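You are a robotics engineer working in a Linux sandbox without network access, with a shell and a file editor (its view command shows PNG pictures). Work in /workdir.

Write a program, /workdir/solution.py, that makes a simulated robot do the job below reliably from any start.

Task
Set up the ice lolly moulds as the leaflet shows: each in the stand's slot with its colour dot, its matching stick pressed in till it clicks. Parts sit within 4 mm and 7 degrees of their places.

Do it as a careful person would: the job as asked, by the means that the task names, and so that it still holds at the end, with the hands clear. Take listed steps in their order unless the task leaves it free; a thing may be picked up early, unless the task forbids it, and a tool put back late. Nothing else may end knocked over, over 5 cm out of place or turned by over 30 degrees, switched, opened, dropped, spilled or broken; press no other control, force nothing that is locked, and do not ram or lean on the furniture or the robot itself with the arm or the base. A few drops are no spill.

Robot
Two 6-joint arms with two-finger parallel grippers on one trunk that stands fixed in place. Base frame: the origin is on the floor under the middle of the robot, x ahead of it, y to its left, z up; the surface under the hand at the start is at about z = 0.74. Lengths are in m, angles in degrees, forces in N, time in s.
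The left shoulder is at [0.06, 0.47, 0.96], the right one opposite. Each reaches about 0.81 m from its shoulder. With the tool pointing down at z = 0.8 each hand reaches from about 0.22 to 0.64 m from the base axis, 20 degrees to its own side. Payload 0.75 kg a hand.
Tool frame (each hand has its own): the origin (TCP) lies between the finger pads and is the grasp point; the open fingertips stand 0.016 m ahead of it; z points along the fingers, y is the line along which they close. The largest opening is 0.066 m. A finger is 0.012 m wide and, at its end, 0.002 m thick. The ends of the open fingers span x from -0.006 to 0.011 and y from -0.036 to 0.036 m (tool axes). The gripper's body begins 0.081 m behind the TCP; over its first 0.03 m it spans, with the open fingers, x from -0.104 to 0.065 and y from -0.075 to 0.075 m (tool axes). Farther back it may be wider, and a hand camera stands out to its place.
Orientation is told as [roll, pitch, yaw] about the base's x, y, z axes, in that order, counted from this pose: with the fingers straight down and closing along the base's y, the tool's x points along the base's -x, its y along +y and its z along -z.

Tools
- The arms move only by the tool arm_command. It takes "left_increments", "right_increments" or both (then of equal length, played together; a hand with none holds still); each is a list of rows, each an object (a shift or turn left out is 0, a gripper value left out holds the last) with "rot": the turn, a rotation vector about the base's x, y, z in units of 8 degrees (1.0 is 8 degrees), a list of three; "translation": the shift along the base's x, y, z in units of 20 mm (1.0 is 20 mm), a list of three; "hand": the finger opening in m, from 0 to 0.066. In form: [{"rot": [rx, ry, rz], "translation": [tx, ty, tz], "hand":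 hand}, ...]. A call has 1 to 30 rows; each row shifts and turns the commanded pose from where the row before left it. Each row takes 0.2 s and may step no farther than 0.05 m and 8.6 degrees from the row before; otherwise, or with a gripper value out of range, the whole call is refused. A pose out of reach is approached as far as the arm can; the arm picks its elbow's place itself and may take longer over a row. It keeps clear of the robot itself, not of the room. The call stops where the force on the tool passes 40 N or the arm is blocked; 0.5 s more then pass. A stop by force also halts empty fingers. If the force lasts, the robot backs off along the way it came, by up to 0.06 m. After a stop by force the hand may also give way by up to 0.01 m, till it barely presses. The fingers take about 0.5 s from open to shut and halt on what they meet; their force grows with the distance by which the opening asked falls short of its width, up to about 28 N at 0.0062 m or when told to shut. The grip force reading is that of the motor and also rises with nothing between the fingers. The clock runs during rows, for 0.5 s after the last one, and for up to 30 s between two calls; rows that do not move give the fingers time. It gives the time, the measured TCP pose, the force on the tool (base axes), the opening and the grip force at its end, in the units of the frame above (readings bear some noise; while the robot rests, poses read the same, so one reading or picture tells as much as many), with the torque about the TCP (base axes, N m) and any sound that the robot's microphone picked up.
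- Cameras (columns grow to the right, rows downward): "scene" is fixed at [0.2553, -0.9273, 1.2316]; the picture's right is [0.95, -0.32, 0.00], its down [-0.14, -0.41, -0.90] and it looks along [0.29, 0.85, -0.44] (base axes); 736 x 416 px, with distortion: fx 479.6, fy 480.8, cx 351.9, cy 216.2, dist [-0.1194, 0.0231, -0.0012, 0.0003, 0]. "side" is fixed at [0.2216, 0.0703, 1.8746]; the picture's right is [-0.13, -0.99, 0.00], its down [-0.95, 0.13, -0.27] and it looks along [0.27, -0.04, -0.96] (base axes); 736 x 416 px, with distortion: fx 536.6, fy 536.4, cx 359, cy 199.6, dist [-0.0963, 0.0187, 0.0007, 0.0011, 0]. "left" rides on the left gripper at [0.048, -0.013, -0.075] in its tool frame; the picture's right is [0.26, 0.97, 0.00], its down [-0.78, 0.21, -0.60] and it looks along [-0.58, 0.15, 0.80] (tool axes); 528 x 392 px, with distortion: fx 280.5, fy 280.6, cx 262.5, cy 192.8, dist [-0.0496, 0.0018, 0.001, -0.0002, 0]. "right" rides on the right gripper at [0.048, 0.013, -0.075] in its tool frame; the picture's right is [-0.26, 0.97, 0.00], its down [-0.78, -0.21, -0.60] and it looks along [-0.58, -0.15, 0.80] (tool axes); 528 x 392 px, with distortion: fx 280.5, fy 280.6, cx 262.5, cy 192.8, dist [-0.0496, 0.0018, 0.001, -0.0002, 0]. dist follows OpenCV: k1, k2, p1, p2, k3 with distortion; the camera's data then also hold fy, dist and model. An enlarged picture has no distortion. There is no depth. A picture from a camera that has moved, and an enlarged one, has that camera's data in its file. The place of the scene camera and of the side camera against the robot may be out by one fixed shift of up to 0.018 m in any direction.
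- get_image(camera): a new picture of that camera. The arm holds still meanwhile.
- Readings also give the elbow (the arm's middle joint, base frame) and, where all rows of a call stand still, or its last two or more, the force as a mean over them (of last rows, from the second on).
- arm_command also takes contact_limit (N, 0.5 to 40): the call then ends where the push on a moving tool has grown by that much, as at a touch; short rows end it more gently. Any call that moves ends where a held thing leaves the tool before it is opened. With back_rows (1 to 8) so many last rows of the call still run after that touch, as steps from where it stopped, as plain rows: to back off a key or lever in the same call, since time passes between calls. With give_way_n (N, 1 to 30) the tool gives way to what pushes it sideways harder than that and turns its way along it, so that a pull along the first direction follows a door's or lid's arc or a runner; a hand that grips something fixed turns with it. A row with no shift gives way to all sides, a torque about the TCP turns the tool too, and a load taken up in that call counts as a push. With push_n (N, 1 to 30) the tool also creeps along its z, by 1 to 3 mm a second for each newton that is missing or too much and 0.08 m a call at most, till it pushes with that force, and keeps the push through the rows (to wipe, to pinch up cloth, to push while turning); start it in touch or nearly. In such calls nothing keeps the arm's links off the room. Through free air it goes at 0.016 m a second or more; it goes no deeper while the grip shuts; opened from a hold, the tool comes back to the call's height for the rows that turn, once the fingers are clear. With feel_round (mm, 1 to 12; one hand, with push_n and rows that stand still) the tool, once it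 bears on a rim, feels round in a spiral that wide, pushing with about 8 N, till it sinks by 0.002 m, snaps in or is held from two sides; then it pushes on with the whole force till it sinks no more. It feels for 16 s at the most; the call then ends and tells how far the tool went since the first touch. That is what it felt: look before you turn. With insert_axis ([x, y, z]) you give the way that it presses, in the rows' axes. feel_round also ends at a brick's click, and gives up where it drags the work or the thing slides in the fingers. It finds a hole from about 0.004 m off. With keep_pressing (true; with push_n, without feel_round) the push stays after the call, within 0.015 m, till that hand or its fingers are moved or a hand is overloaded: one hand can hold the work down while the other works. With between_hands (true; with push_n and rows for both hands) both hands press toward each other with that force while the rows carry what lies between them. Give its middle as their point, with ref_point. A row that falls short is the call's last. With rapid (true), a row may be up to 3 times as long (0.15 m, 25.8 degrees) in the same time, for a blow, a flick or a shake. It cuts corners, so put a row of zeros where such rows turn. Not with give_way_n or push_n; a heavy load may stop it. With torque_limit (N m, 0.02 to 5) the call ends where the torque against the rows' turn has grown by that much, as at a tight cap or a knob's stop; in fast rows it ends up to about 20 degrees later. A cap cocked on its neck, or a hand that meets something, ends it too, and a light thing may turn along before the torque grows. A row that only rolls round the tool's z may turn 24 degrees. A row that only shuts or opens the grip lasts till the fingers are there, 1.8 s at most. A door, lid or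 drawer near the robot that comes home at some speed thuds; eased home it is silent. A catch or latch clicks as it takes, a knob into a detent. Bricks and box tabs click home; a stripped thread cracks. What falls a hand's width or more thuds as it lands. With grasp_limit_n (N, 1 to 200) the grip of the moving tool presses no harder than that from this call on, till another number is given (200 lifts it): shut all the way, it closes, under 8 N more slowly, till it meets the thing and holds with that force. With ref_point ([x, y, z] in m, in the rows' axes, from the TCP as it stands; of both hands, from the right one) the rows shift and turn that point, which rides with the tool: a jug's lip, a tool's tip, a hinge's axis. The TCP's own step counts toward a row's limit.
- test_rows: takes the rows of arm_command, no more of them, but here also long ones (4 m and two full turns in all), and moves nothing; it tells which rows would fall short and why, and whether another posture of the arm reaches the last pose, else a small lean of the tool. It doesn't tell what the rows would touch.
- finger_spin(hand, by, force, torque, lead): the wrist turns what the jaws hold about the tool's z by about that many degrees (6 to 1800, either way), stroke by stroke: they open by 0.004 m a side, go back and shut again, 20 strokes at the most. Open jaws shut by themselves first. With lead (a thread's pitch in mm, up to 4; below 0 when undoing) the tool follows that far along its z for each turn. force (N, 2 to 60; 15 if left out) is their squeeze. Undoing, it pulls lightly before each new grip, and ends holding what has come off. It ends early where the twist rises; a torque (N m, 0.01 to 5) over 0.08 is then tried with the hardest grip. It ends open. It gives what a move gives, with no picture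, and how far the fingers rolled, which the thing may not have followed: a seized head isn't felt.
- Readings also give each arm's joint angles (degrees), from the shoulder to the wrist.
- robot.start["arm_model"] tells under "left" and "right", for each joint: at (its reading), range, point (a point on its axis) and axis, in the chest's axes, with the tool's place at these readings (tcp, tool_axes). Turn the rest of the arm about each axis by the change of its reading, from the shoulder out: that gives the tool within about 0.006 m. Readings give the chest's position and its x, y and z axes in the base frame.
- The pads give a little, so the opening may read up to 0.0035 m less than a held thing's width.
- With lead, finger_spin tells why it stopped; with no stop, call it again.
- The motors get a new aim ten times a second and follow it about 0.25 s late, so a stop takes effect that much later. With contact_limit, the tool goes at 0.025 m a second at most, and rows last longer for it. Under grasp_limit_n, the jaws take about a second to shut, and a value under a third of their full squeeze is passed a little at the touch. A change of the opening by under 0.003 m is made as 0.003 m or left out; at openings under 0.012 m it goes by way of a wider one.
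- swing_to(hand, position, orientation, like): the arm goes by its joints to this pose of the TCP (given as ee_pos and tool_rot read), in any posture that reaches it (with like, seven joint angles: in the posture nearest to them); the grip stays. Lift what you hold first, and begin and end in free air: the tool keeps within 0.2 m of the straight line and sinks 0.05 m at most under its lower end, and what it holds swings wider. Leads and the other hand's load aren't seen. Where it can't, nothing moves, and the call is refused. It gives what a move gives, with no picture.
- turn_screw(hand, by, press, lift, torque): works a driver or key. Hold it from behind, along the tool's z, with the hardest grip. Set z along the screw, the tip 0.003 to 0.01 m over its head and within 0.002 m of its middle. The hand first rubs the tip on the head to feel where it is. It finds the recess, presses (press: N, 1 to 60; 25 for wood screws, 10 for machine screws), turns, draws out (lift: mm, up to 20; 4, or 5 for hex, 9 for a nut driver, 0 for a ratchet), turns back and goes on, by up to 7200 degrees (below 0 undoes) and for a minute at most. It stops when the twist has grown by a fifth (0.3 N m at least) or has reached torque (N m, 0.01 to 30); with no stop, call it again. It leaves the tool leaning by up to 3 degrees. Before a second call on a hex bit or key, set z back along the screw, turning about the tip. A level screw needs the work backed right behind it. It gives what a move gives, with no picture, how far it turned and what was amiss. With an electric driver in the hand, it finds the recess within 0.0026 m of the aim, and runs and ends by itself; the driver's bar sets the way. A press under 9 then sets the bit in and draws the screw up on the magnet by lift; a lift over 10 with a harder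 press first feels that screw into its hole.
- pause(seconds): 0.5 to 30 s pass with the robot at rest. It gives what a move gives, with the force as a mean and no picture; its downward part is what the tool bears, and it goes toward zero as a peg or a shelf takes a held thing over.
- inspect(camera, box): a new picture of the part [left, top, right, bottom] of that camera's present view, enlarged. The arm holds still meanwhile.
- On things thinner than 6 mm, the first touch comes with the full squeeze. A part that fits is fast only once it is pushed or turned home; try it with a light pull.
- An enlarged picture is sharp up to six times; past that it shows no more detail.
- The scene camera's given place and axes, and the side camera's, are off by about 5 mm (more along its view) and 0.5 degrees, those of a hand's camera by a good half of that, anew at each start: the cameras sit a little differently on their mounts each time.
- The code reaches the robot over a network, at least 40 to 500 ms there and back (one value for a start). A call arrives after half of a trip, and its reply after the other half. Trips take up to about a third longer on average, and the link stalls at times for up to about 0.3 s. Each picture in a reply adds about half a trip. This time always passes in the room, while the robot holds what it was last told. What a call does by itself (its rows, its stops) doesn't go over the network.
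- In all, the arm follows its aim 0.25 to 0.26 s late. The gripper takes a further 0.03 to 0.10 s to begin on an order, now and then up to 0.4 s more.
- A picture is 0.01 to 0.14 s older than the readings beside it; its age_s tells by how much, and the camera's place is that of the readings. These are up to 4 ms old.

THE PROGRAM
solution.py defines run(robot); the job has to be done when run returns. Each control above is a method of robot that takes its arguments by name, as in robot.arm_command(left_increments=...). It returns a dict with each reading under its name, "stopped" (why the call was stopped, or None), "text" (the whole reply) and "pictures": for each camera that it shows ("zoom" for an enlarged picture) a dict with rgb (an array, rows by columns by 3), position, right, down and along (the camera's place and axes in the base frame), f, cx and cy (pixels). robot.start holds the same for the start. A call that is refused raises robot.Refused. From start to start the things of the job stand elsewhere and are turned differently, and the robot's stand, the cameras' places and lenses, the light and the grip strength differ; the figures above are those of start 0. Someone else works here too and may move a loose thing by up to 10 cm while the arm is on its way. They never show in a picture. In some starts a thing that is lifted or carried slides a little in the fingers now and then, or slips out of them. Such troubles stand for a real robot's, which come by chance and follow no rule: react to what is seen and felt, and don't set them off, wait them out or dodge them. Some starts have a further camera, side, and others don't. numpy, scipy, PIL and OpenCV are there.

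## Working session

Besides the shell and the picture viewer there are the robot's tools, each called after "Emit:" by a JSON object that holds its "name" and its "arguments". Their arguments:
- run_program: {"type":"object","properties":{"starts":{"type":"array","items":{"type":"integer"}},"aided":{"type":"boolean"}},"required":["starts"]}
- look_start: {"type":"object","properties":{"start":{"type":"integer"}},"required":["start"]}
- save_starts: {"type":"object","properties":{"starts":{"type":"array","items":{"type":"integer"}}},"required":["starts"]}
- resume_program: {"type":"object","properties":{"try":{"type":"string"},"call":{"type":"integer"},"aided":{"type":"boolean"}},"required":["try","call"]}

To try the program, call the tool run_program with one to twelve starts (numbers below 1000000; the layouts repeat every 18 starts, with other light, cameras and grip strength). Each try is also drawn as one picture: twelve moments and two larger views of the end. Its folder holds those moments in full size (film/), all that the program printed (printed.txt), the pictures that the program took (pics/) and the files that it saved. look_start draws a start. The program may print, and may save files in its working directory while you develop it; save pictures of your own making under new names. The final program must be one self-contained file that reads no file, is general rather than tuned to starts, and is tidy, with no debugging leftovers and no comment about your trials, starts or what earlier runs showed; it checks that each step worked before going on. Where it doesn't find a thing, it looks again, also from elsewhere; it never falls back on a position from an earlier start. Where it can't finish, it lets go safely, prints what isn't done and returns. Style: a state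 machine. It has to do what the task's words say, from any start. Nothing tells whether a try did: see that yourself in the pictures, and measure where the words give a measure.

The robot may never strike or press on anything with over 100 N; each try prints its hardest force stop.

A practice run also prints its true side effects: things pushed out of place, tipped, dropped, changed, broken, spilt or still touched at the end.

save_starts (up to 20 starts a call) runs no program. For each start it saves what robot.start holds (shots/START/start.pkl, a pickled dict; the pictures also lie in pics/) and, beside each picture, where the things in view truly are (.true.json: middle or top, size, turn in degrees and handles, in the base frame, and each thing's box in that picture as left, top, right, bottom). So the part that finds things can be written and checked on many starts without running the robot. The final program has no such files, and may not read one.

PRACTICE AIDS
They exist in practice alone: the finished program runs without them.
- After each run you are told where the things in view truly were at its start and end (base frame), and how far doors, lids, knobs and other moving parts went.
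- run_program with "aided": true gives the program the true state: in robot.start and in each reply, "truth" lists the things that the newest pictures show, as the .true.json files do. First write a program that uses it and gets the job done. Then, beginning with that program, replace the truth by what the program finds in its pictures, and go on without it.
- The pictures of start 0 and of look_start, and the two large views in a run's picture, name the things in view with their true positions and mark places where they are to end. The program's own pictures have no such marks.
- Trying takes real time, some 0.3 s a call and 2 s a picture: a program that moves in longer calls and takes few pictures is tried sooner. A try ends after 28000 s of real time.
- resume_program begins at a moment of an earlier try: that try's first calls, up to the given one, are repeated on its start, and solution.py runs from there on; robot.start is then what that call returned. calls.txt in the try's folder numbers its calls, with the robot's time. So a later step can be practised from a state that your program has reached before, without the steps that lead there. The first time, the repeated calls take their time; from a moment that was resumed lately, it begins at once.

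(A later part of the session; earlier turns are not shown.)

```bash
cd /workdir; cat parts/00_head.py parts/10_geometry.py parts/20_arm_model.py parts/30_shapes.py
```

```text
"""Set up the ice lolly moulds: every mould into the slot with its dot, then every stick pressed home."""
import copy
import itertools
from dataclasses import dataclass, field

import cv2
import numpy as np
from scipy.optimize import least_squares
from scipy.spatial import ConvexHull
from scipy.spatial.transform import Rotation

MM = 1e-3
DEG = np.pi / 180
TABLE = 0.74
HANDS = ("left", "right")
OTHER = {"left": "right", "right": "left"}
SIDE = {"left": 1, "right": -1}
UP = np.array([0.0, 0.0, 1.0])


# ---------------------------------------------------------------- geometry

def about(axis, degrees):
    """Rotation (or a stack of them) about the base axis 0, 1 or 2."""
    angle = np.asarray(degrees, float) * DEG
    R = np.zeros(angle.shape + (3, 3))
    i, j = (axis + 1) % 3, (axis + 2) % 3
    R[..., axis, axis] = 1
    R[..., i, i] = R[..., j, j] = np.cos(angle)
    R[..., j, i] = np.sin(angle)
    R[..., i, j] = -np.sin(angle)
    return R


def pose(R=np.eye(3), p=(0, 0, 0)):
    R, p = np.asarray(R, float), np.asarray(p, float)
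    T = np.zeros(np.broadcast_shapes(R.shape[:-2], p.shape[:-1]) + (4, 4))
    T[..., :3, :3], T[..., :3, 3], T[..., 3, 3] = R, p, 1
    return T


def inverse(T):
    R = np.swapaxes(T[..., :3, :3], -1, -2)
    return pose(R, -(R @ T[..., :3, 3:])[..., 0])


def apply(T, points):
    return np.asarray(points) @ np.swapaxes(T[..., :3, :3], -1, -2) + T[..., None, :3, 3]


def shifted(T, by):
    return pose(T[..., :3, :3], T[..., :3, 3] + by)


def nudged(T, step):
    """T shifted by step[:3] (mm) and turned about its own origin by step[3:] (degrees), in base axes."""
    turn = cv2.Rodrigues(np.asarray(step[3:], float) * DEG)[0]
    return pose(turn @ T[:3, :3], T[:3, 3] + np.asarray(step[:3]) * MM)


def difference(A, B):
    """The step that nudges B onto A."""
    turn = Rotation.from_matrix(A[:3, :3] @ B[:3, :3].T).as_rotvec()
    return np.r_[(A[:3, 3] - B[:3, 3]) / MM, turn / DEG]


def apart(A, B):
    """Distance (mm) and angle (degrees) between two poses."""
    step = difference(A, B)
    return np.linalg.norm(step[:3]), np.linalg.norm(step[3:])


def between(A, B, share):
    return nudged(A, difference(B, A) * share)


def unit(v):
    return v / np.maximum(np.linalg.norm(v, axis=-1, keepdims=True), 1e-12)


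def heading(v):
    return np.arctan2(v[..., 1], v[..., 0]) / DEG


def levelled(T, height):
    return pose(about(2, heading(T[:, 0])), (T[0, 3], T[1, 3], height))


def wrapped(degrees):
    return (degrees + 180) % 360 - 180


def belief(shift, turn, axes=np.eye(3), lever=np.zeros(3)):
    """Information matrix of a pose known to within shift (mm) and turn (degrees) along the given axes.
    The shift is that of the point at lever from the pose's origin."""
    information, carry = np.zeros((6, 6)), np.eye(6)
    information[:3, :3] = axes / np.square(shift) @ axes.T
    information[3:, 3:] = axes / np.square(turn) @ axes.T
    carry[:3, 3:] = np.cross(np.eye(3), lever).T * DEG / MM
    return carry.T @ information @ carry


# ---------------------------------------------------------------- the arms' build

UPPER_ARM, UPPER_ARM_BEND = np.hypot(0.30, 0.06), np.arctan2(0.06, 0.30) / DEG
FOREARM, TOOL_LENGTH = 0.30, 0.1997
JOINT_GIVE = np.array([0.13, 0.22, 0.13, 0.75, 0.65, 0.0])  # degrees per N m
POINTING_DOWN = np.diag([-1.0, 1, -1])
WRIST_TO_TOOL = about(1, 90)
WIDE_OPEN = 0.066


def shoulder(hand):
    return np.array([0.06, 0.47 * SIDE[hand], 0.96])


def aim(azimuth, lean, roll=0):
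    """Tool leaning from straight down toward the azimuth; at roll 0 the camera is on its under side."""
    return about(2, azimuth) @ about(1, -np.asarray(lean)) @ POINTING_DOWN @ about(2, roll)


def links(hand, q):
    """Elbow, wrist, tool pose and the six joint axes for joint angles q (degrees, may be a stack)."""
    q, sign = np.moveaxis(np.asarray(q, float), -1, 0), -SIDE[hand]
    swivel = about(2, sign * q[0])
    elbow = shoulder(hand) + (swivel @ about(1, q[1] + UPPER_ARM_BEND))[..., 2] * UPPER_ARM
    forearm = swivel @ about(1, q[1] + q[2] - 90)
    wrist = elbow + forearm[..., 0] * FOREARM
    rolled = forearm @ about(0, sign * q[3])
    R = rolled @ about(1, q[4]) @ about(0, sign * q[5]) @ WRIST_TO_TOOL
    axes = (sign * swivel[..., 2], swivel[..., 1], swivel[..., 1], sign * forearm[..., 0], rolled[..., 1],
            sign * R[..., 2])
    return elbow, wrist, pose(R, wrist + TOOL_LENGTH * R[..., 2]), axes


def tool_pose(hand, q):
    return links(hand, q)[2]


def joints_for(hand, T, bend=1):
    """Joint angles for tool poses with the wrist bent the given way; NaN where out of reach."""
    sign = -SIDE[hand]
    wrist = T[..., :3, 3] - TOOL_LENGTH * T[..., :3, 2] - shoulder(hand)
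    reach = np.linalg.norm(wrist, axis=-1)
    swivel, rise = heading(wrist), np.arcsin(wrist[..., 2] / reach) / DEG
    with np.errstate(invalid="ignore"):
        at_shoulder = np.arccos((UPPER_ARM ** 2 + reach ** 2 - FOREARM ** 2) / (2 * UPPER_ARM * reach)) / DEG
        at_wrist = np.arccos((FOREARM ** 2 + reach ** 2 - UPPER_ARM ** 2) / (2 * FOREARM * reach)) / DEG
    forearm = about(2, swivel) @ about(1, at_wrist - rise)
    M = np.swapaxes(forearm, -1, -2) @ T[..., :3, :3] @ WRIST_TO_TOOL.T
    return np.stack([sign * swivel, 90 - rise - at_shoulder - UPPER_ARM_BEND,
                     at_shoulder + at_wrist + UPPER_ARM_BEND,
                     sign * np.arctan2(bend * M[..., 1, 0], -bend * M[..., 2, 0]) / DEG,
                     bend * np.arccos(np.clip(M[..., 0, 0], -1, 1)) / DEG,
                     sign * np.arctan2(bend * M[..., 0, 1], bend * M[..., 0, 2]) / DEG], -1)


def joints_near(hand, T, q):
    options = [joints_for(hand, T, bend) for bend in (1, -1)]
    return min(options, key=lambda option: np.abs(option - q).max())


def joint_load(hand, q, weights):
    """Torque (N m) on each joint from downward forces: (newtons, last joint that bears it, where it acts)."""
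    elbow, wrist, _, axes = links(hand, q)
    origins = (shoulder(hand), shoulder(hand), elbow, wrist, wrist, wrist)
    return np.stack([sum((np.cross(centre - origins[j], -force * UP) * axes[j]).sum(-1)
                         for force, last, centre in weights if last >= j) for j in range(6)], -1)


def gravity_load(hand, q):
    elbow, wrist, tool, _ = links(hand, q)
    return joint_load(hand, q, ((7.85, 1, 0.3 * shoulder(hand) + 0.7 * elbow), (5.9, 2, 0.45 * elbow + 0.55 * wrist),
                                (8.8, 5, wrist + tool[..., :3, :3] @ [-0.008, 0, 0.09])))


def friction_band(hand, q):
    """Middle and half width (degrees) of the band by which each joint may trail its command."""
    load = gravity_load(hand, q)
    return (np.array([0, -0.2, -0.3, 0, 0, 0]) - load * [0, 0.162, 0, 0.5, 0.4, 0],
            np.array([0.17, 0.5, 0.5, 0.18, 0.24, 0.22]) + np.abs(load) * [0, 0.096, 0, 0.3, 0, 0])


def read_pose(reply, hand):
    turn = Rotation.from_euler("xyz", reply[hand + "_tool_rot"], degrees=True).as_matrix()
    return pose(turn @ POINTING_DOWN, reply[hand + "_ee_pos"])


def read_joints(reply, hand):
    return np.delete(np.array(reply[hand + "_joint angles"], float), 2)


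# ---------------------------------------------------------------- the things' shapes (convex pieces, z up)

HUES = {"green": 115, "red": 0, "blue": 217, "yellow": 48, "purple": 275, "orange": 22}
SLOT_PLACES = (np.arange(6) - 2.5) * 0.052
STAND_SIZE = np.array([0.328, 0.084, 0.044])
STAND_TOP = TABLE + STAND_SIZE[2]
DOT_OFFSET = -0.0323
DOTS = np.c_[SLOT_PLACES, np.full(6, DOT_OFFSET), np.zeros(6)]
STICK_IN_MOULD = pose(p=(0, 0, 0.0325))


def ring(half_x, half_y, z, corners=40):
    """A rounded rectangle, sizes in mm."""
    angle = np.arange(corners) * 2 * np.pi / corners
    c, s = np.cos(angle), np.sin(angle)
    radius = (np.abs(c) ** 5 + np.abs(s) ** 5) ** -0.2
    return np.c_[half_x * radius * c, half_y * radius * s, np.full(corners, z)] * MM


def tab(half_x, root, end, radius, bevel):
    """A flat tongue with a rounded end, from root to end (half width, z); sizes in mm."""
    angle, way = np.linspace(0, np.pi / 2, 5), np.sign(end[1] - root[1])
    corners = []
    for x, inset in {(half_x, bevel), (half_x - bevel, 0)}:
        y = np.r_[root[0] - inset, end[0] - radius + (radius - inset) * np.cos(angle)]
        z = np.r_[root[1], end[1] - way * (radius - (radius - inset) * np.sin(angle))]
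        corners += [np.c_[np.full(6, sx * x), sy * y, z] for sx in (1, -1) for sy in (1, -1)]
    return np.vstack(corners) * MM


def faces(solid):
    return np.unique(ConvexHull(solid).equations.round(6), axis=0)


RIM, FOOT, FLANGE = ring(15.5, 23.5, 37.5), ring(11.5, 19.5, -37.5), ring(17.8, 25.8, 5)
MOUTH, INNER_FLOOR = ring(12.7, 20.7, 37.5), ring(10.3, 18.3, -34.5)
SOLIDS = {
    "mould": [np.vstack([RIM, FOOT])],
    "stick": [np.vstack([FLANGE, ring(17.8, 25.8, 8), ring(16.7, 24.7, 9)]),
              np.vstack([ring(12, 20.2, 5), ring(10.7, 19, -1), ring(10, 18, -2)]),
              tab(5, (8.7, 9), (11.5, 46.5), 8.8, 1.2), tab(1.5, (5.2, -2), (5.2, -46.7), 5, 0)],
}
SHAPES = {**SOLIDS, "seated mould": [np.vstack([RIM, ring(13.5, 21.5, 0)])], "seated stick": SOLIDS["stick"][::2]}
FACES = {shape: [faces(solid) for solid in solids] for shape, solids in SHAPES.items()}
CREASES = {"mould": [RIM, FOOT], "stick": [FLANGE], "seated mould": [RIM], "seated stick": [FLANGE]}

FINGER_SECTIONS = ((15.3, -1.2, 8.6, -0.3, 1.5), (-28.7, -16.6, 17.3, 3.8, 21.2), (-50, -25, 29, 5.8, 25.5))


def fingers(opening, sections=FINGER_SECTIONS):
    """Both fingers in the tool frame, from cross sections (z, x from, x to, inner y, outer y) in mm."""
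    corners = np.array([(x, y, z) for z, *box in sections for x in box[:2] for y in box[2:]]) * MM
    return [(corners + [0, opening / 2, 0]) * [1, side, 1] for side in (1, -1)]


PINCH = np.array([3.7, 0, 9]) * MM
HALF_TURN = pose(about(2, [0, 180]))
RESTS = {"mould": {"upright": np.eye(3), "flat": about(1, 87), "edgewise": about(1, 87) @ about(2, 90),
                   "upside down": about(1, 180)},
         "stick": {"flat": about(1, 109), "propped": about(1, 97), "edgewise": about(1, 114) @ about(2, 90),
                   "blade down": about(1, 72), "leaning": about(1, 52), "upright": np.eye(3)}}
```

```bash
cd /workdir; cat parts/90_job.py
```

```text
# ---------------------------------------------------------------- the job

SQUEEZE = {"top": 14, "middle": 14, "flange": 20, "blade": 20, "handle": 200}
PRESS_FORCES = (4, 8, 12, 16, 21, 27)
PATIENCE = 7
# Heights over its place at which a part is about to enter, and at which it has.
GATE = {"mould": 0.042, "stick": 0.012}
INSIDE = {"mould": 0.030, "stick": 0.0015}
# Sideways steps with which a part is tried again where it lands on the edge.
HOPS = np.vstack([np.zeros(3), circle(0.002, 4), circle(0.0035, 8)[1::2]])


class Job:
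    """The state machine: each state is a method that does one step, checks it and gives the next state."""

    def __init__(self, robot):
        self.robot, self.world = robot, World()
        self.arms = {hand: Arm(robot, hand) for hand in HANDS}
        self.navigator = Navigator(self.world, self.arms)
        self.scout = Scout(self.world, self.arms, self.navigator)
        self.planner = self.part = self.arm = self.outlook = self.reach = self.target = None
        self.errands, self.setbacks, self.checks = [], 0, 0

    def run(self):
        state = self.survey
        while state:
            try:
                state = state()
            except (Setback, self.robot.Refused) as trouble:
                state = self.after(trouble, state)

    def after(self, trouble, state):
        """The state that follows a failed one."""
        print(f"{self.part or 'job'}, {state.__name__}: {trouble}")
        if self.part:
            self.part.setbacks += 1
        if not self.part or state == self.recover:
            self.setbacks += 1
        if state == self.finish:
            return self.report
        return self.recover if self.setbacks < PATIENCE else self.finish

    def due(self):
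        """The parts that are left of the first unfinished step, those that gave little trouble first."""
        for step in self.world.steps():
            left = [part for part in step if not part.seated and part.setbacks < PATIENCE
                    and (part.kind == "mould" or self.world.partner(part).seated)]
            if left:
                return sorted(left, key=lambda part: part.setbacks // 3)
        return []

    def may_seat(self, part):
        return part in self.due() and part not in self.errands

    def plan(self, part):
        self.part, self.outlook = part, self.planner.outlook(part, self.may_seat(part))
        self.reach = self.planner.pick(part, self.outlook, self.world.boxes(part))
        return self.reach and self.reach.cost < HOPELESS

    def crooked(self, part):
        rim = pose(p=(0, 0, {"mould": 0.0375, "stick": 0.005}[part.kind]))
        distance, angle = mismatch(part.T @ rim, self.world.goal(part) @ rim)
        return distance > 3.5 or angle > 5.5

    def tool_for(self, T):
        """The tool pose, near the present one, that brings the held part to pose T."""
        return like(T, self.arm.T @ self.arm.in_hand) @ inverse(self.arm.in_hand)

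    def check_grip(self, shot):
        before = self.arm.in_hand
        if not self.scout.seen_in_hand(shot, self.arm) or mismatch(before, self.arm.in_hand)[1] > 12:
            raise Setback("it has shifted in the fingers")

    def marks(self, part):
        """Points that a picture should show to tell where the part's place in the stand is."""
        world, slot = self.world, self.world.order.index(part.colour)
        dots = apply(world.stand, DOTS[max(slot - 1, 0):slot + 2])
        if part.seated:
            return np.vstack([corners("seated " + part.kind, world.goal(part)), dots])
        return np.vstack([apply(world.goal(part), ring(15, 23, 0, 8)), dots, dots, dots])

    # ---- states

    def survey(self):
        self.scout.survey()
        self.planner = Planner(self.world, self.arms)
        self.errands = self.planner.hemmed_in()
        return self.choose

    def choose(self):
        """Find missing parts, then fetch those that would get hemmed in, then follow the leaflet."""
        for self.part in self.world.parts.values():
            if self.part.T is None and self.part.setbacks < PATIENCE:
                return self.search
        self.errands = [part for part in self.errands if part.T is not None and part.setbacks < 3]
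        due = self.due()
        if not due:
            self.part = None
            return self.check
        if any(self.plan(part) for part in self.errands + due):
            return self.approach
        self.part = part = due[0]
        self.errands = [other for other in self.world.loose() if other is not part and not other.stops
                        and min(apart(other.T, T)[0] for T in (part.T, self.world.goal(part))) < 120]
        if not self.errands:
            part.lose(part.T)
        raise Setback("there is no way to take it")

    def search(self):
        if not self.scout.locate(self.part):
            self.part.setbacks += 2
            raise Setback("it is not to be seen")
        return self.choose

    def approach(self):
        """Take a good look at the part, then bring the open fingers in front of it."""
        part, self.arm = self.part, self.reach.arm
        self.navigator.make_room_for(self.arm)
        shot = self.scout.view_of(self.arm, part, corners(part.kind, part.T), self.reach.off())
        if not self.scout.recognised(shot, part):
            part.lose(part.T)
            raise Setback("it does not lie as expected")
        part.studied = False
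        self.reach = self.planner.pick(part, self.outlook, self.world.boxes(part), [self.arm.hand])
        if not self.reach:
            raise Setback("this hand cannot take it")
        self.navigator.travel(self.arm, self.reach.off(), self.reach.opening)
        return self.grasp

    def grasp(self):
        arm, part, reach, planned = self.arm, self.part, self.reach, self.part.T
        if not self.scout.still_there(arm.look(), part):
            part.lose(part.T)
            raise Setback("it has been moved")
        reach.T = part.T @ inverse(planned) @ reach.T
        arm.glide(reach.off(0.035), reach.T)
        arm.settle(reach.T)
        self.shut_on(arm, part.T, reach.grasp)
        arm.glide(*self.planner.way_out(arm))
        return self.carry

    def shut_on(self, arm, T, grasp):
        """Shut the fingers on the part at pose T and check that they meet something of its width."""
        arm.grip(0, SQUEEZE[grasp.feature])
        thickness = next(feature[4] for feature in FEATURES[self.part.kind] if feature[0] == grasp.feature) * MM
        if not max(thickness - 0.006, 0.0005) < arm.opening < grasp.width + 0.008:
            raise Setback("the fingers have not got it")
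        arm.hold(self.part, T)

    def carry(self):
        """See how the part lies in the fingers and choose where it goes next."""
        arm, part, planner = self.arm, self.part, self.planner
        if not self.scout.seen_in_hand(arm.look(), arm):
            if arm.opening < 0.0005:
                raise Setback("it has left the fingers")
            if not self.scout.seen_in_hand(self.scout.view(arm, home_of(arm)), arm):
                return self.put_back
        grasp, outlook = grasp_of(arm), self.outlook
        costs = planner.lay_costs(arm, part, outlook.stops, grasp)[..., 0] + np.minimum(outlook.lying, HOPELESS)[:, None]
        stop, turn = best_of(costs)
        options = [(costs[stop, turn], self.set_down, outlook.stops[stop] @ HALF_TURN[turn] @ grasp.T[0])]
        if self.may_seat(part):
            costs = planner.seat_costs(arm, part, grasp)[:, 0]
            options.append((costs.min(), self.aim, self.world.goal(part) @ HALF_TURN[costs.argmin()] @ grasp.T[0]))
            if grasp.feature[0] == "blade":
                cost, *meeting = planner.meeting(arm)
                options.append((cost, self.hand_over, meeting))
        cost, state, self.target = min(options, key=lambda option: option[0])
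        return state if np.isfinite(cost) else self.put_back

    def set_down(self):
        arm, part, stop = self.arm, self.part, self.target @ self.arm.in_hand
        self.navigator.make_room_for(arm)
        self.navigator.travel(arm, shifted(self.target, 0.03 * UP))
        self.check_grip(arm.look())
        part.stops += 1
        part.setbacks += part.stops > 2
        self.errands = [other for other in self.errands if other is not part]
        return self.leave(self.tool_for(stop))

    def put_back(self):
        """With nowhere to take the part in this grasp, lower it as it is onto a free place and start afresh."""
        arm, part = self.arm, self.part
        part.setbacks += 1
        turns = (about(2, np.arange(0, 360, 30)) @ (arm.T @ arm.in_hand)[:3, :3])[:, None]
        poses = resting(part.kind, turns, np.unique(self.outlook.stops[:, :3, 3] * [1, 1, 0], axis=0)).reshape(-1, 4, 4)
        poses = np.vstack([shifted(poses, height * UP) for height in (0, 0.015, 0.03)])
        costs = self.planner.lay_costs(arm, part, poses, grasp_of(arm))[:, 0, 0] + 200 * poses[:, 2, 3]
        self.navigator.make_room_for(arm)
        self.navigator.travel(arm, shifted(poses[costs.argmin()], 0.03 * UP) @ inverse(arm.in_hand))
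        self.leave(self.tool_for(poses[costs.argmin()]))
        part.lose(part.T)
        return self.choose

    def leave(self, T):
        """Lower the tool to T, let go and back off."""
        arm = self.arm
        arm.glide(shifted(T, 0.001 * UP), step=6)
        self.part.T, arm.held = arm.T @ arm.in_hand, None
        arm.grip(arm.opening + PLAY)
        arm.glide(backed(arm.T))
        return self.choose

    def hand_over(self):
        """Hold the stick out by its blade; the other hand takes it by its handle."""
        giver, taker, (meeting, take) = self.arm, self.arms[OTHER[self.arm.hand]], self.target
        grasp = self.planner.takes[np.argmin([mismatch(inverse(take) @ T, np.eye(4))[1] for T in self.planner.takes.T])]

        def taking():
            return giver.T @ giver.in_hand @ take

        self.navigator.park(taker)
        self.navigator.travel(giver, meeting)
        self.scout.seen_in_hand(giver.look(), giver)
        self.navigator.travel(taker, backed(taking(), 0.08), grasp.opening())
        for distance, spread in ((0.035, 5), (0, 3)):
            if not self.scout.seen_in_hand(taker.look(), giver, ([spread] * 3, [spread] * 3)):
                raise Setback("the taking hand does not see it")
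            if gap_between(arm_balls(taker, taker.joints(taking())), placed(giver.T, hand_balls(giver.hand, giver.opening))) < 0:
                raise Setback("it has slid too far in the fingers")
            taker.glide(backed(taking(), distance))
        taker.settle(taking())
        self.shut_on(taker, giver.T @ giver.in_hand, grasp)
        self.arm, giver.held = taker, None
        giver.grip(giver.opening + PLAY)
        giver.glide(backed(giver.T, 0.06))
        taker.take(giver.reply)
        return self.carry

    def aim(self):
        """Hold the part over the stand where both it and its place can be seen, then right over its place."""
        arm, part, world = self.arm, self.part, self.world
        mould, height = world.parts["mould", part.colour], ENTRY[part.kind]
        self.navigator.make_room_for(arm)
        shot = self.scout.view_of(arm, mould, self.marks(mould), shifted(self.target, (height + 0.01) * UP))
        stand_seen = self.scout.stand_seen(shot)
        self.check_grip(shot)
        if part is mould and not stand_seen:
            self.scout.find_stand()
        elif part is not mould and not self.scout.seen_in_slot(shot, mould):
            self.scout.confirm(mould)
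        self.target = world.goal(part)
        if part is not mould:
            rim = apply(mould.T, RIM).mean(0)
            self.target = pose(about(2, heading(mould.T[:, 0])), rim - FLANGE.mean(0))
        self.navigator.make_room_for(arm)
        self.navigator.travel(arm, shifted(self.tool_for(self.target), height * UP))
        return self.insert

    def insert(self):
        """Lower the part into its place. Where it lands on the edge, lift it and try a little to the side."""
        arm, kind = self.arm, self.part.kind
        self.check_grip(arm.look())
        arm.heard_click, aimed = False, self.target
        arm.glide(shifted(self.tool_for(aimed), ENTRY[kind] * UP))
        for hop in HOPS:
            self.target = shifted(aimed, hop)
            T = self.tool_for(self.target)
            arm.glide(shifted(T, GATE[kind] * UP), step=6)
            arm.settle(shifted(T, GATE[kind] * UP))
            arm.glide(shifted(T, INSIDE[kind] * UP), step=4)
            if arm.heard_click or arm.T[2, 3] < T[2, 3] + INSIDE[kind] + 0.004:
                return self.press if kind == "stick" else self.lower
            arm.glide(shifted(T, GATE[kind] * UP))
            self.check_grip(arm.look())
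        raise Setback("it does not go in")

    def lower(self):
        T = self.tool_for(self.target)
        self.arm.glide(shifted(T, 0.001 * UP), step=6)
        if self.arm.T[2, 3] > T[2, 3] + 0.007:
            raise Setback("it does not go down")
        return self.release

    def press(self):
        """Press the stick down harder and harder until it clicks."""
        arm, T = self.arm, self.tool_for(self.target)
        for force in PRESS_FORCES:
            if not arm.heard_click:
                try:
                    arm.press(T, force)
                except Stopped:
                    break
        self.part.clicked |= arm.heard_click
        return self.release

    def release(self):
        arm = self.arm
        arm.relax()
        self.part.T, arm.held = arm.T @ arm.in_hand, None
        arm.grip(arm.opening + SEAT_PLAY + 0.001)
        arm.glide(backed(arm.T))
        return self.verify

    def verify(self):
        """See that the part is in its place, upright and, if it is a stick, has clicked."""
        arm, part = self.arm, self.part
        part.seated = True
        shot = self.scout.view_of(arm, part, self.marks(part), shifted(arm.T, 0.02 * UP))
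        if not (self.scout.stand_seen(shot) and self.scout.seen_in_slot(shot, part)):
            self.scout.confirm(part)
        if (self.crooked(part) or (part.kind == "stick" and not part.clicked)) and part.setbacks < PATIENCE:
            part.setbacks += 1
            return self.straighten
        return self.choose

    def straighten(self):
        """Take hold of a part that is in the stand, set it upright; a stick that has not clicked is put in anew."""
        part, world = self.part, self.world
        grasps = self.planner.square[part.kind]
        costs = np.array([self.planner.seat_costs(arm, part, grasps) for arm in self.arms.values()])
        hand, turn, k = best_of(costs)
        if not np.isfinite(costs.min()):
            raise Setback("no hand gets at it")
        self.arm = arm = self.arms[HANDS[hand]]

        def taking():
            upright, pinch = world.goal(part) @ HALF_TURN[turn], apply(grasps.T[k], PINCH[None])
            return shifted(upright @ grasps.T[k], (apply(like(part.T, upright), pinch) - apply(upright, pinch))[0])

        self.navigator.make_room_for(arm)
        shot = self.scout.view_of(arm, part, self.marks(part), backed(taking()))
        self.scout.stand_seen(shot)
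        if not self.scout.seen_in_slot(shot, part):
            return self.verify
        self.navigator.travel(arm, backed(taking()), grasps[k].opening(SEAT_PLAY))
        arm.glide(taking())
        arm.settle(taking())
        self.shut_on(arm, part.T, grasps[k])
        self.target = world.goal(part)
        T = self.tool_for(self.target)
        if part.kind == "stick" and not part.clicked:
            arm.glide(*self.planner.way_out(arm))
            part.seated = False
            return self.carry
        arm.glide(shifted(arm.T, 0.003 * UP), shifted(T, 0.005 * UP), step=3)
        arm.settle(shifted(T, 0.005 * UP))
        return self.lower

    def recover(self):
        """See what the hands hold after a setback, get them into free air and go on."""
        reply = self.robot.pause(seconds=1.0)
        for arm in self.arms.values():
            arm.take(reply)
            if arm.held and (arm.opening < 0.0005 or (
                    reply[arm.hand + "_finger_force"] < 2 and not self.scout.seen_in_hand(arm.look(), arm))):
                arm.held.lose(arm.T)
                arm.held = None
        for arm in sorted(self.arms.values(), key=lambda arm: arm.held is not None):
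            if self.navigator.gaps(arm, arm.q[None])[0] < 0.01:
                arm.relax()
                if arm.held:
                    arm.glide(*self.planner.way_out(arm))
                else:
                    arm.grip(arm.opening + PLAY)
                    arm.glide(backed(arm.T))
        for self.arm in self.arms.values():
            if self.arm.held:
                return self.carry
        return self.choose if self.planner else self.survey

    def check(self):
        """Look over the finished stand with each hand and straighten what has been pushed crooked."""
        self.checks += 1
        for self.arm, colours in zip(self.arms.values(), (self.world.order[:3], self.world.order[3:])):
            shots = self.scout.stand_views(self.arm, self.world.stand[:3, 3])
            for colour in colours:
                mould, stick = (self.world.parts[kind, colour] for kind in SOLIDS)
                part, verdicts = stick if stick.seated else mould, []
                for shot in shots if part.seated else ():
                    if self.scout.stand_seen(shot) and self.scout.seen_in_slot(shot, part):
                        verdicts.append(self.crooked(part))
                if part.seated and 2 * sum(verdicts) >= len(verdicts) and self.checks < PATIENCE:
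                    self.part = part
                    return self.straighten
        return self.finish

    def finish(self):
        """Leave whatever is still held on the table and take both hands clear."""
        for self.arm in self.arms.values():
            if self.arm.held:
                self.part = self.arm.held
                self.put_back()
        for arm in self.arms.values():
            self.navigator.park(arm)
        return self.report

    def report(self):
        left = [str(part) for part in self.world.parts.values()
                if not part.seated or self.crooked(part) or (part.kind == "stick" and not part.clicked)]
        print("Not done: " + ", ".join(left) if left else "All six moulds and sticks are in place.")


def run(robot):
    Job(robot).run()
```

```bash
cd /workdir; cat devrun.py
```

```text
import pickle,time,os,traceback
np.set_printoptions(suppress=True,precision=1,linewidth=200)
LOG=[]; TRUTH={}; CASES=[]
class Rec:
    def __init__(s,robot): s.r=robot; s.start=robot.start; s.Refused=robot.Refused; s.note('start',{},robot.start)
    def note(s,n,k,r):
        LOG.append((n,k,r))
        for t in r.get('truth',[]): TRUTH[t['name']]=t
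        if r.get('heard') or r.get('stopped'): print('     !',len(LOG)-1,r.get('heard'),str(r.get('stopped'))[:150])
    def __getattr__(s,n):
        f=getattr(s.r,n)
        def g(**k):
            r=f(**k); s.note(n,k,r); return r
        return g
def true_of(part):
    t=TRUTH.get(f'{part.colour} lolly {part.kind}')
    return '' if not t else f"true {(np.array(t['centre'])*1e3).round().astype(int).tolist()} {t['tilt']:.0f} {t['yaw']:.0f}"
def est(T): return 'None' if T is None else f"{(T[:3,3]*1e3).round().astype(int).tolist()} {np.arccos(np.clip(T[2,2],-1,1))/DEG:.0f} {heading(T[:,0]):.0f}"
FITS=[]
_best_fit=best_fit
def best_fit(*a,**k):
    f=_best_fit(*a,**k); FITS.append(f); return f
_stand_fit=stand_fit
def stand_fit(*a,**k):
    f=_stand_fit(*a,**k); FITS.append(f); return f
def traced(name):
    f=getattr(Scout,name)
    def g(self,shot,*a,**k):
        FITS.clear(); x=a[0] if a else None
        get=lambda: self.world.stand if x is None else (x.in_hand if isinstance(x,Arm) else x.T)
        before=get(); part=x.held if isinstance(x,Arm) else x; w=self.world
        case=dict(name=name,call=len(LOG)-1,cam=shot.T.copy(),gains=shot.arm.gains,blind=np.packbits(shot.blind),stand=w.stand,drainer=w.drainer,order=w.order,tool=shot.arm.T,opening=shot.arm.opening,hand=shot.arm.hand,
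                  held=shot.arm.held and (shot.arm.held.kind,shot.arm.T@shot.arm.in_hand))
        if part: case.update(kind=part.kind,colour=part.colour,T=x.T@x.in_hand if isinstance(x,Arm) else x.T,holder=x.T if isinstance(x,Arm) else None,goal=w.goal(part),partner=w.partner(part).T if w.partner(part).seated else None,truth=TRUTH.get(f'{part.colour} lolly {part.kind}'))
        case['picture']=next((r['pictures'][shot.arm.hand] for n,k2,r in LOG[::-1] if n=='get_image' and shot.arm.hand in r['pictures'] and np.allclose(joints_near(shot.arm.hand,camera_pose(r['pictures'][shot.arm.hand])@inverse(shot.arm.given_mount),shot.q),shot.q,atol=.05)),None); case['true_stand']=TRUTH.get('lolly stand'); CASES.append(case)
        ok=f(self,shot,*a,**k); case['ok']=ok; fit=FITS[0]
        if name=='seen_in_slot': before=self.world.goal(x)
        print(f"     {name} #{len(LOG)-1} {'ok' if ok else 'NO'} s{fit.score:.2f} n{fit.support} L{fit.length:.0f} fits{len(FITS)}",difference(like(get(),before),before) if ok else '',
              [round(float(g.gain/max(fit.gain,1)),2) for g in FITS[1:2]] if name=='recognised' else '')
        return ok
    setattr(Scout,name,g)
for n in ('stand_seen','recognised','still_there','seen_in_hand','seen_in_slot'): traced(n)
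_study=Scout.study
def study(self,part,place):
    ok=_study(self,part,place); print('     study',part,(place*1e3).round(),ok,est(part.T),true_of(part),'#',len(LOG)-1); return ok
Scout.study=study
def rel(arm):
    p=arm.held; t=TRUTH.get(f'{p.colour} lolly {p.kind}'); st=TRUTH.get('lolly stand')
    if not t or not st: return ''
    if p.kind=='stick': m=TRUTH[f'{p.colour} lolly mould']; g=np.array(m['centre'])+[0,0,.0325]; mt=m['tilt']
    else: g=apply(pose(about(2,st['yaw']),np.array(st['centre'])+[0,0,.022]),np.array([[SLOT_PLACES[JOB.world.order.index(p.colour)],0,0]]))[0]; mt=0
    return f"true rel {(np.array(t['centre'])-g)*1e3} tilt {t['tilt']:.0f}/{mt:.0f} est rel {difference(arm.T@arm.in_hand,JOB.target)[:3]} F{arm.reply[arm.hand+'_contact_force']}"
_follow=Arm.follow
def follow(self,legs,*a,**k):
    _follow(self,legs,*a,**k); who=[f.name for f in traceback.extract_stack()[-5:-1]]
    if self.held and {'insert','press','lower'}&set(who): print('       ',len(LOG)-1,who[-2],rel(self))
Arm.follow=follow
class Pick(pickle.Pickler):
    def persistent_id(s,o): return 'robot' if isinstance(o,Rec) else (o.__name__ if isinstance(o,type) and o.__module__==Rec.__module__ else None)
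def dev_run(robot):
    global JOB
    R=Rec(robot); t0=time.time(); job=Job(R); state=job.survey; base=0
    if os.path.exists('/workdir/resume.txt') and robot.start['t']>1:
        path=open('/workdir/resume.txt').read().strip()
        class Un(pickle.Unpickler):
            def persistent_load(s,p): return R if p=='robot' else globals()[p]
        job,name,base=Un(open(path,'rb')).load(); job.planner=Planner(job.world,job.arms); state=getattr(job,name); LOG[:0]=[('old',{},{})]*base
    JOB=job
    try:
        while state:
            name=state.__name__; p=job.part; a=job.arm
            if name in ('choose','check') and job.planner:
                try:
                    P,job.planner=job.planner,None; o,job.outlook=job.outlook,None
                    Pick(open(f'state_{len(LOG)-1}.pkl','wb')).dump((job,name,len(LOG)-1))
                except Exception as e: print('nopickle',e)
                job.planner,job.outlook=P,o
            s=f'[{len(LOG)-1} {time.time()-t0:.0f}s] {name}'
            if name in ('approach','grasp'):
                r=job.reach; s+=f" {p} {r.arm.hand} {r.grasp.feature} c{r.cost:.1f} g{r.grasp.cost:.1f} w{r.grasp.width/MM:.0f} l{lean_of(r.grasp.T):.0f} wl{lean_of(r.T):.0f} gap{clearance(placed(r.T,hand_balls(r.arm.hand,r.opening)),job.world.boxes(p),0)/MM:.0f} {est(p.T)} {true_of(p)}"
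            elif a and a.held: s+=f" {a.hand} o{a.opening/MM:.1f} l{lean_of(inverse(a.in_hand)):.0f} F{a.reply[a.hand+'_contact_force']} {est(a.T@a.in_hand)} {true_of(a.held)}"
            elif name=='choose' and p: s+=f' after {p} {est(p.T)} {true_of(p)}'
            print(s,flush=True)
            try: state=state()
            except (Setback,R.Refused) as trouble: state=job.after(trouble,state)
            if name=='survey' and job.planner: print('   errands',[str(p) for p in job.errands],'stand',est(job.world.stand),'drainer',est(job.world.drainer))
            if time.time()-t0>LIMIT: print('dev time limit'); break
    except Exception: traceback.print_exc(file=sys.stdout)
    finally: pickle.dump((LOG,CASES),open('log.pkl','wb'))
import sys
LIMIT=2400
run=dev_run
```

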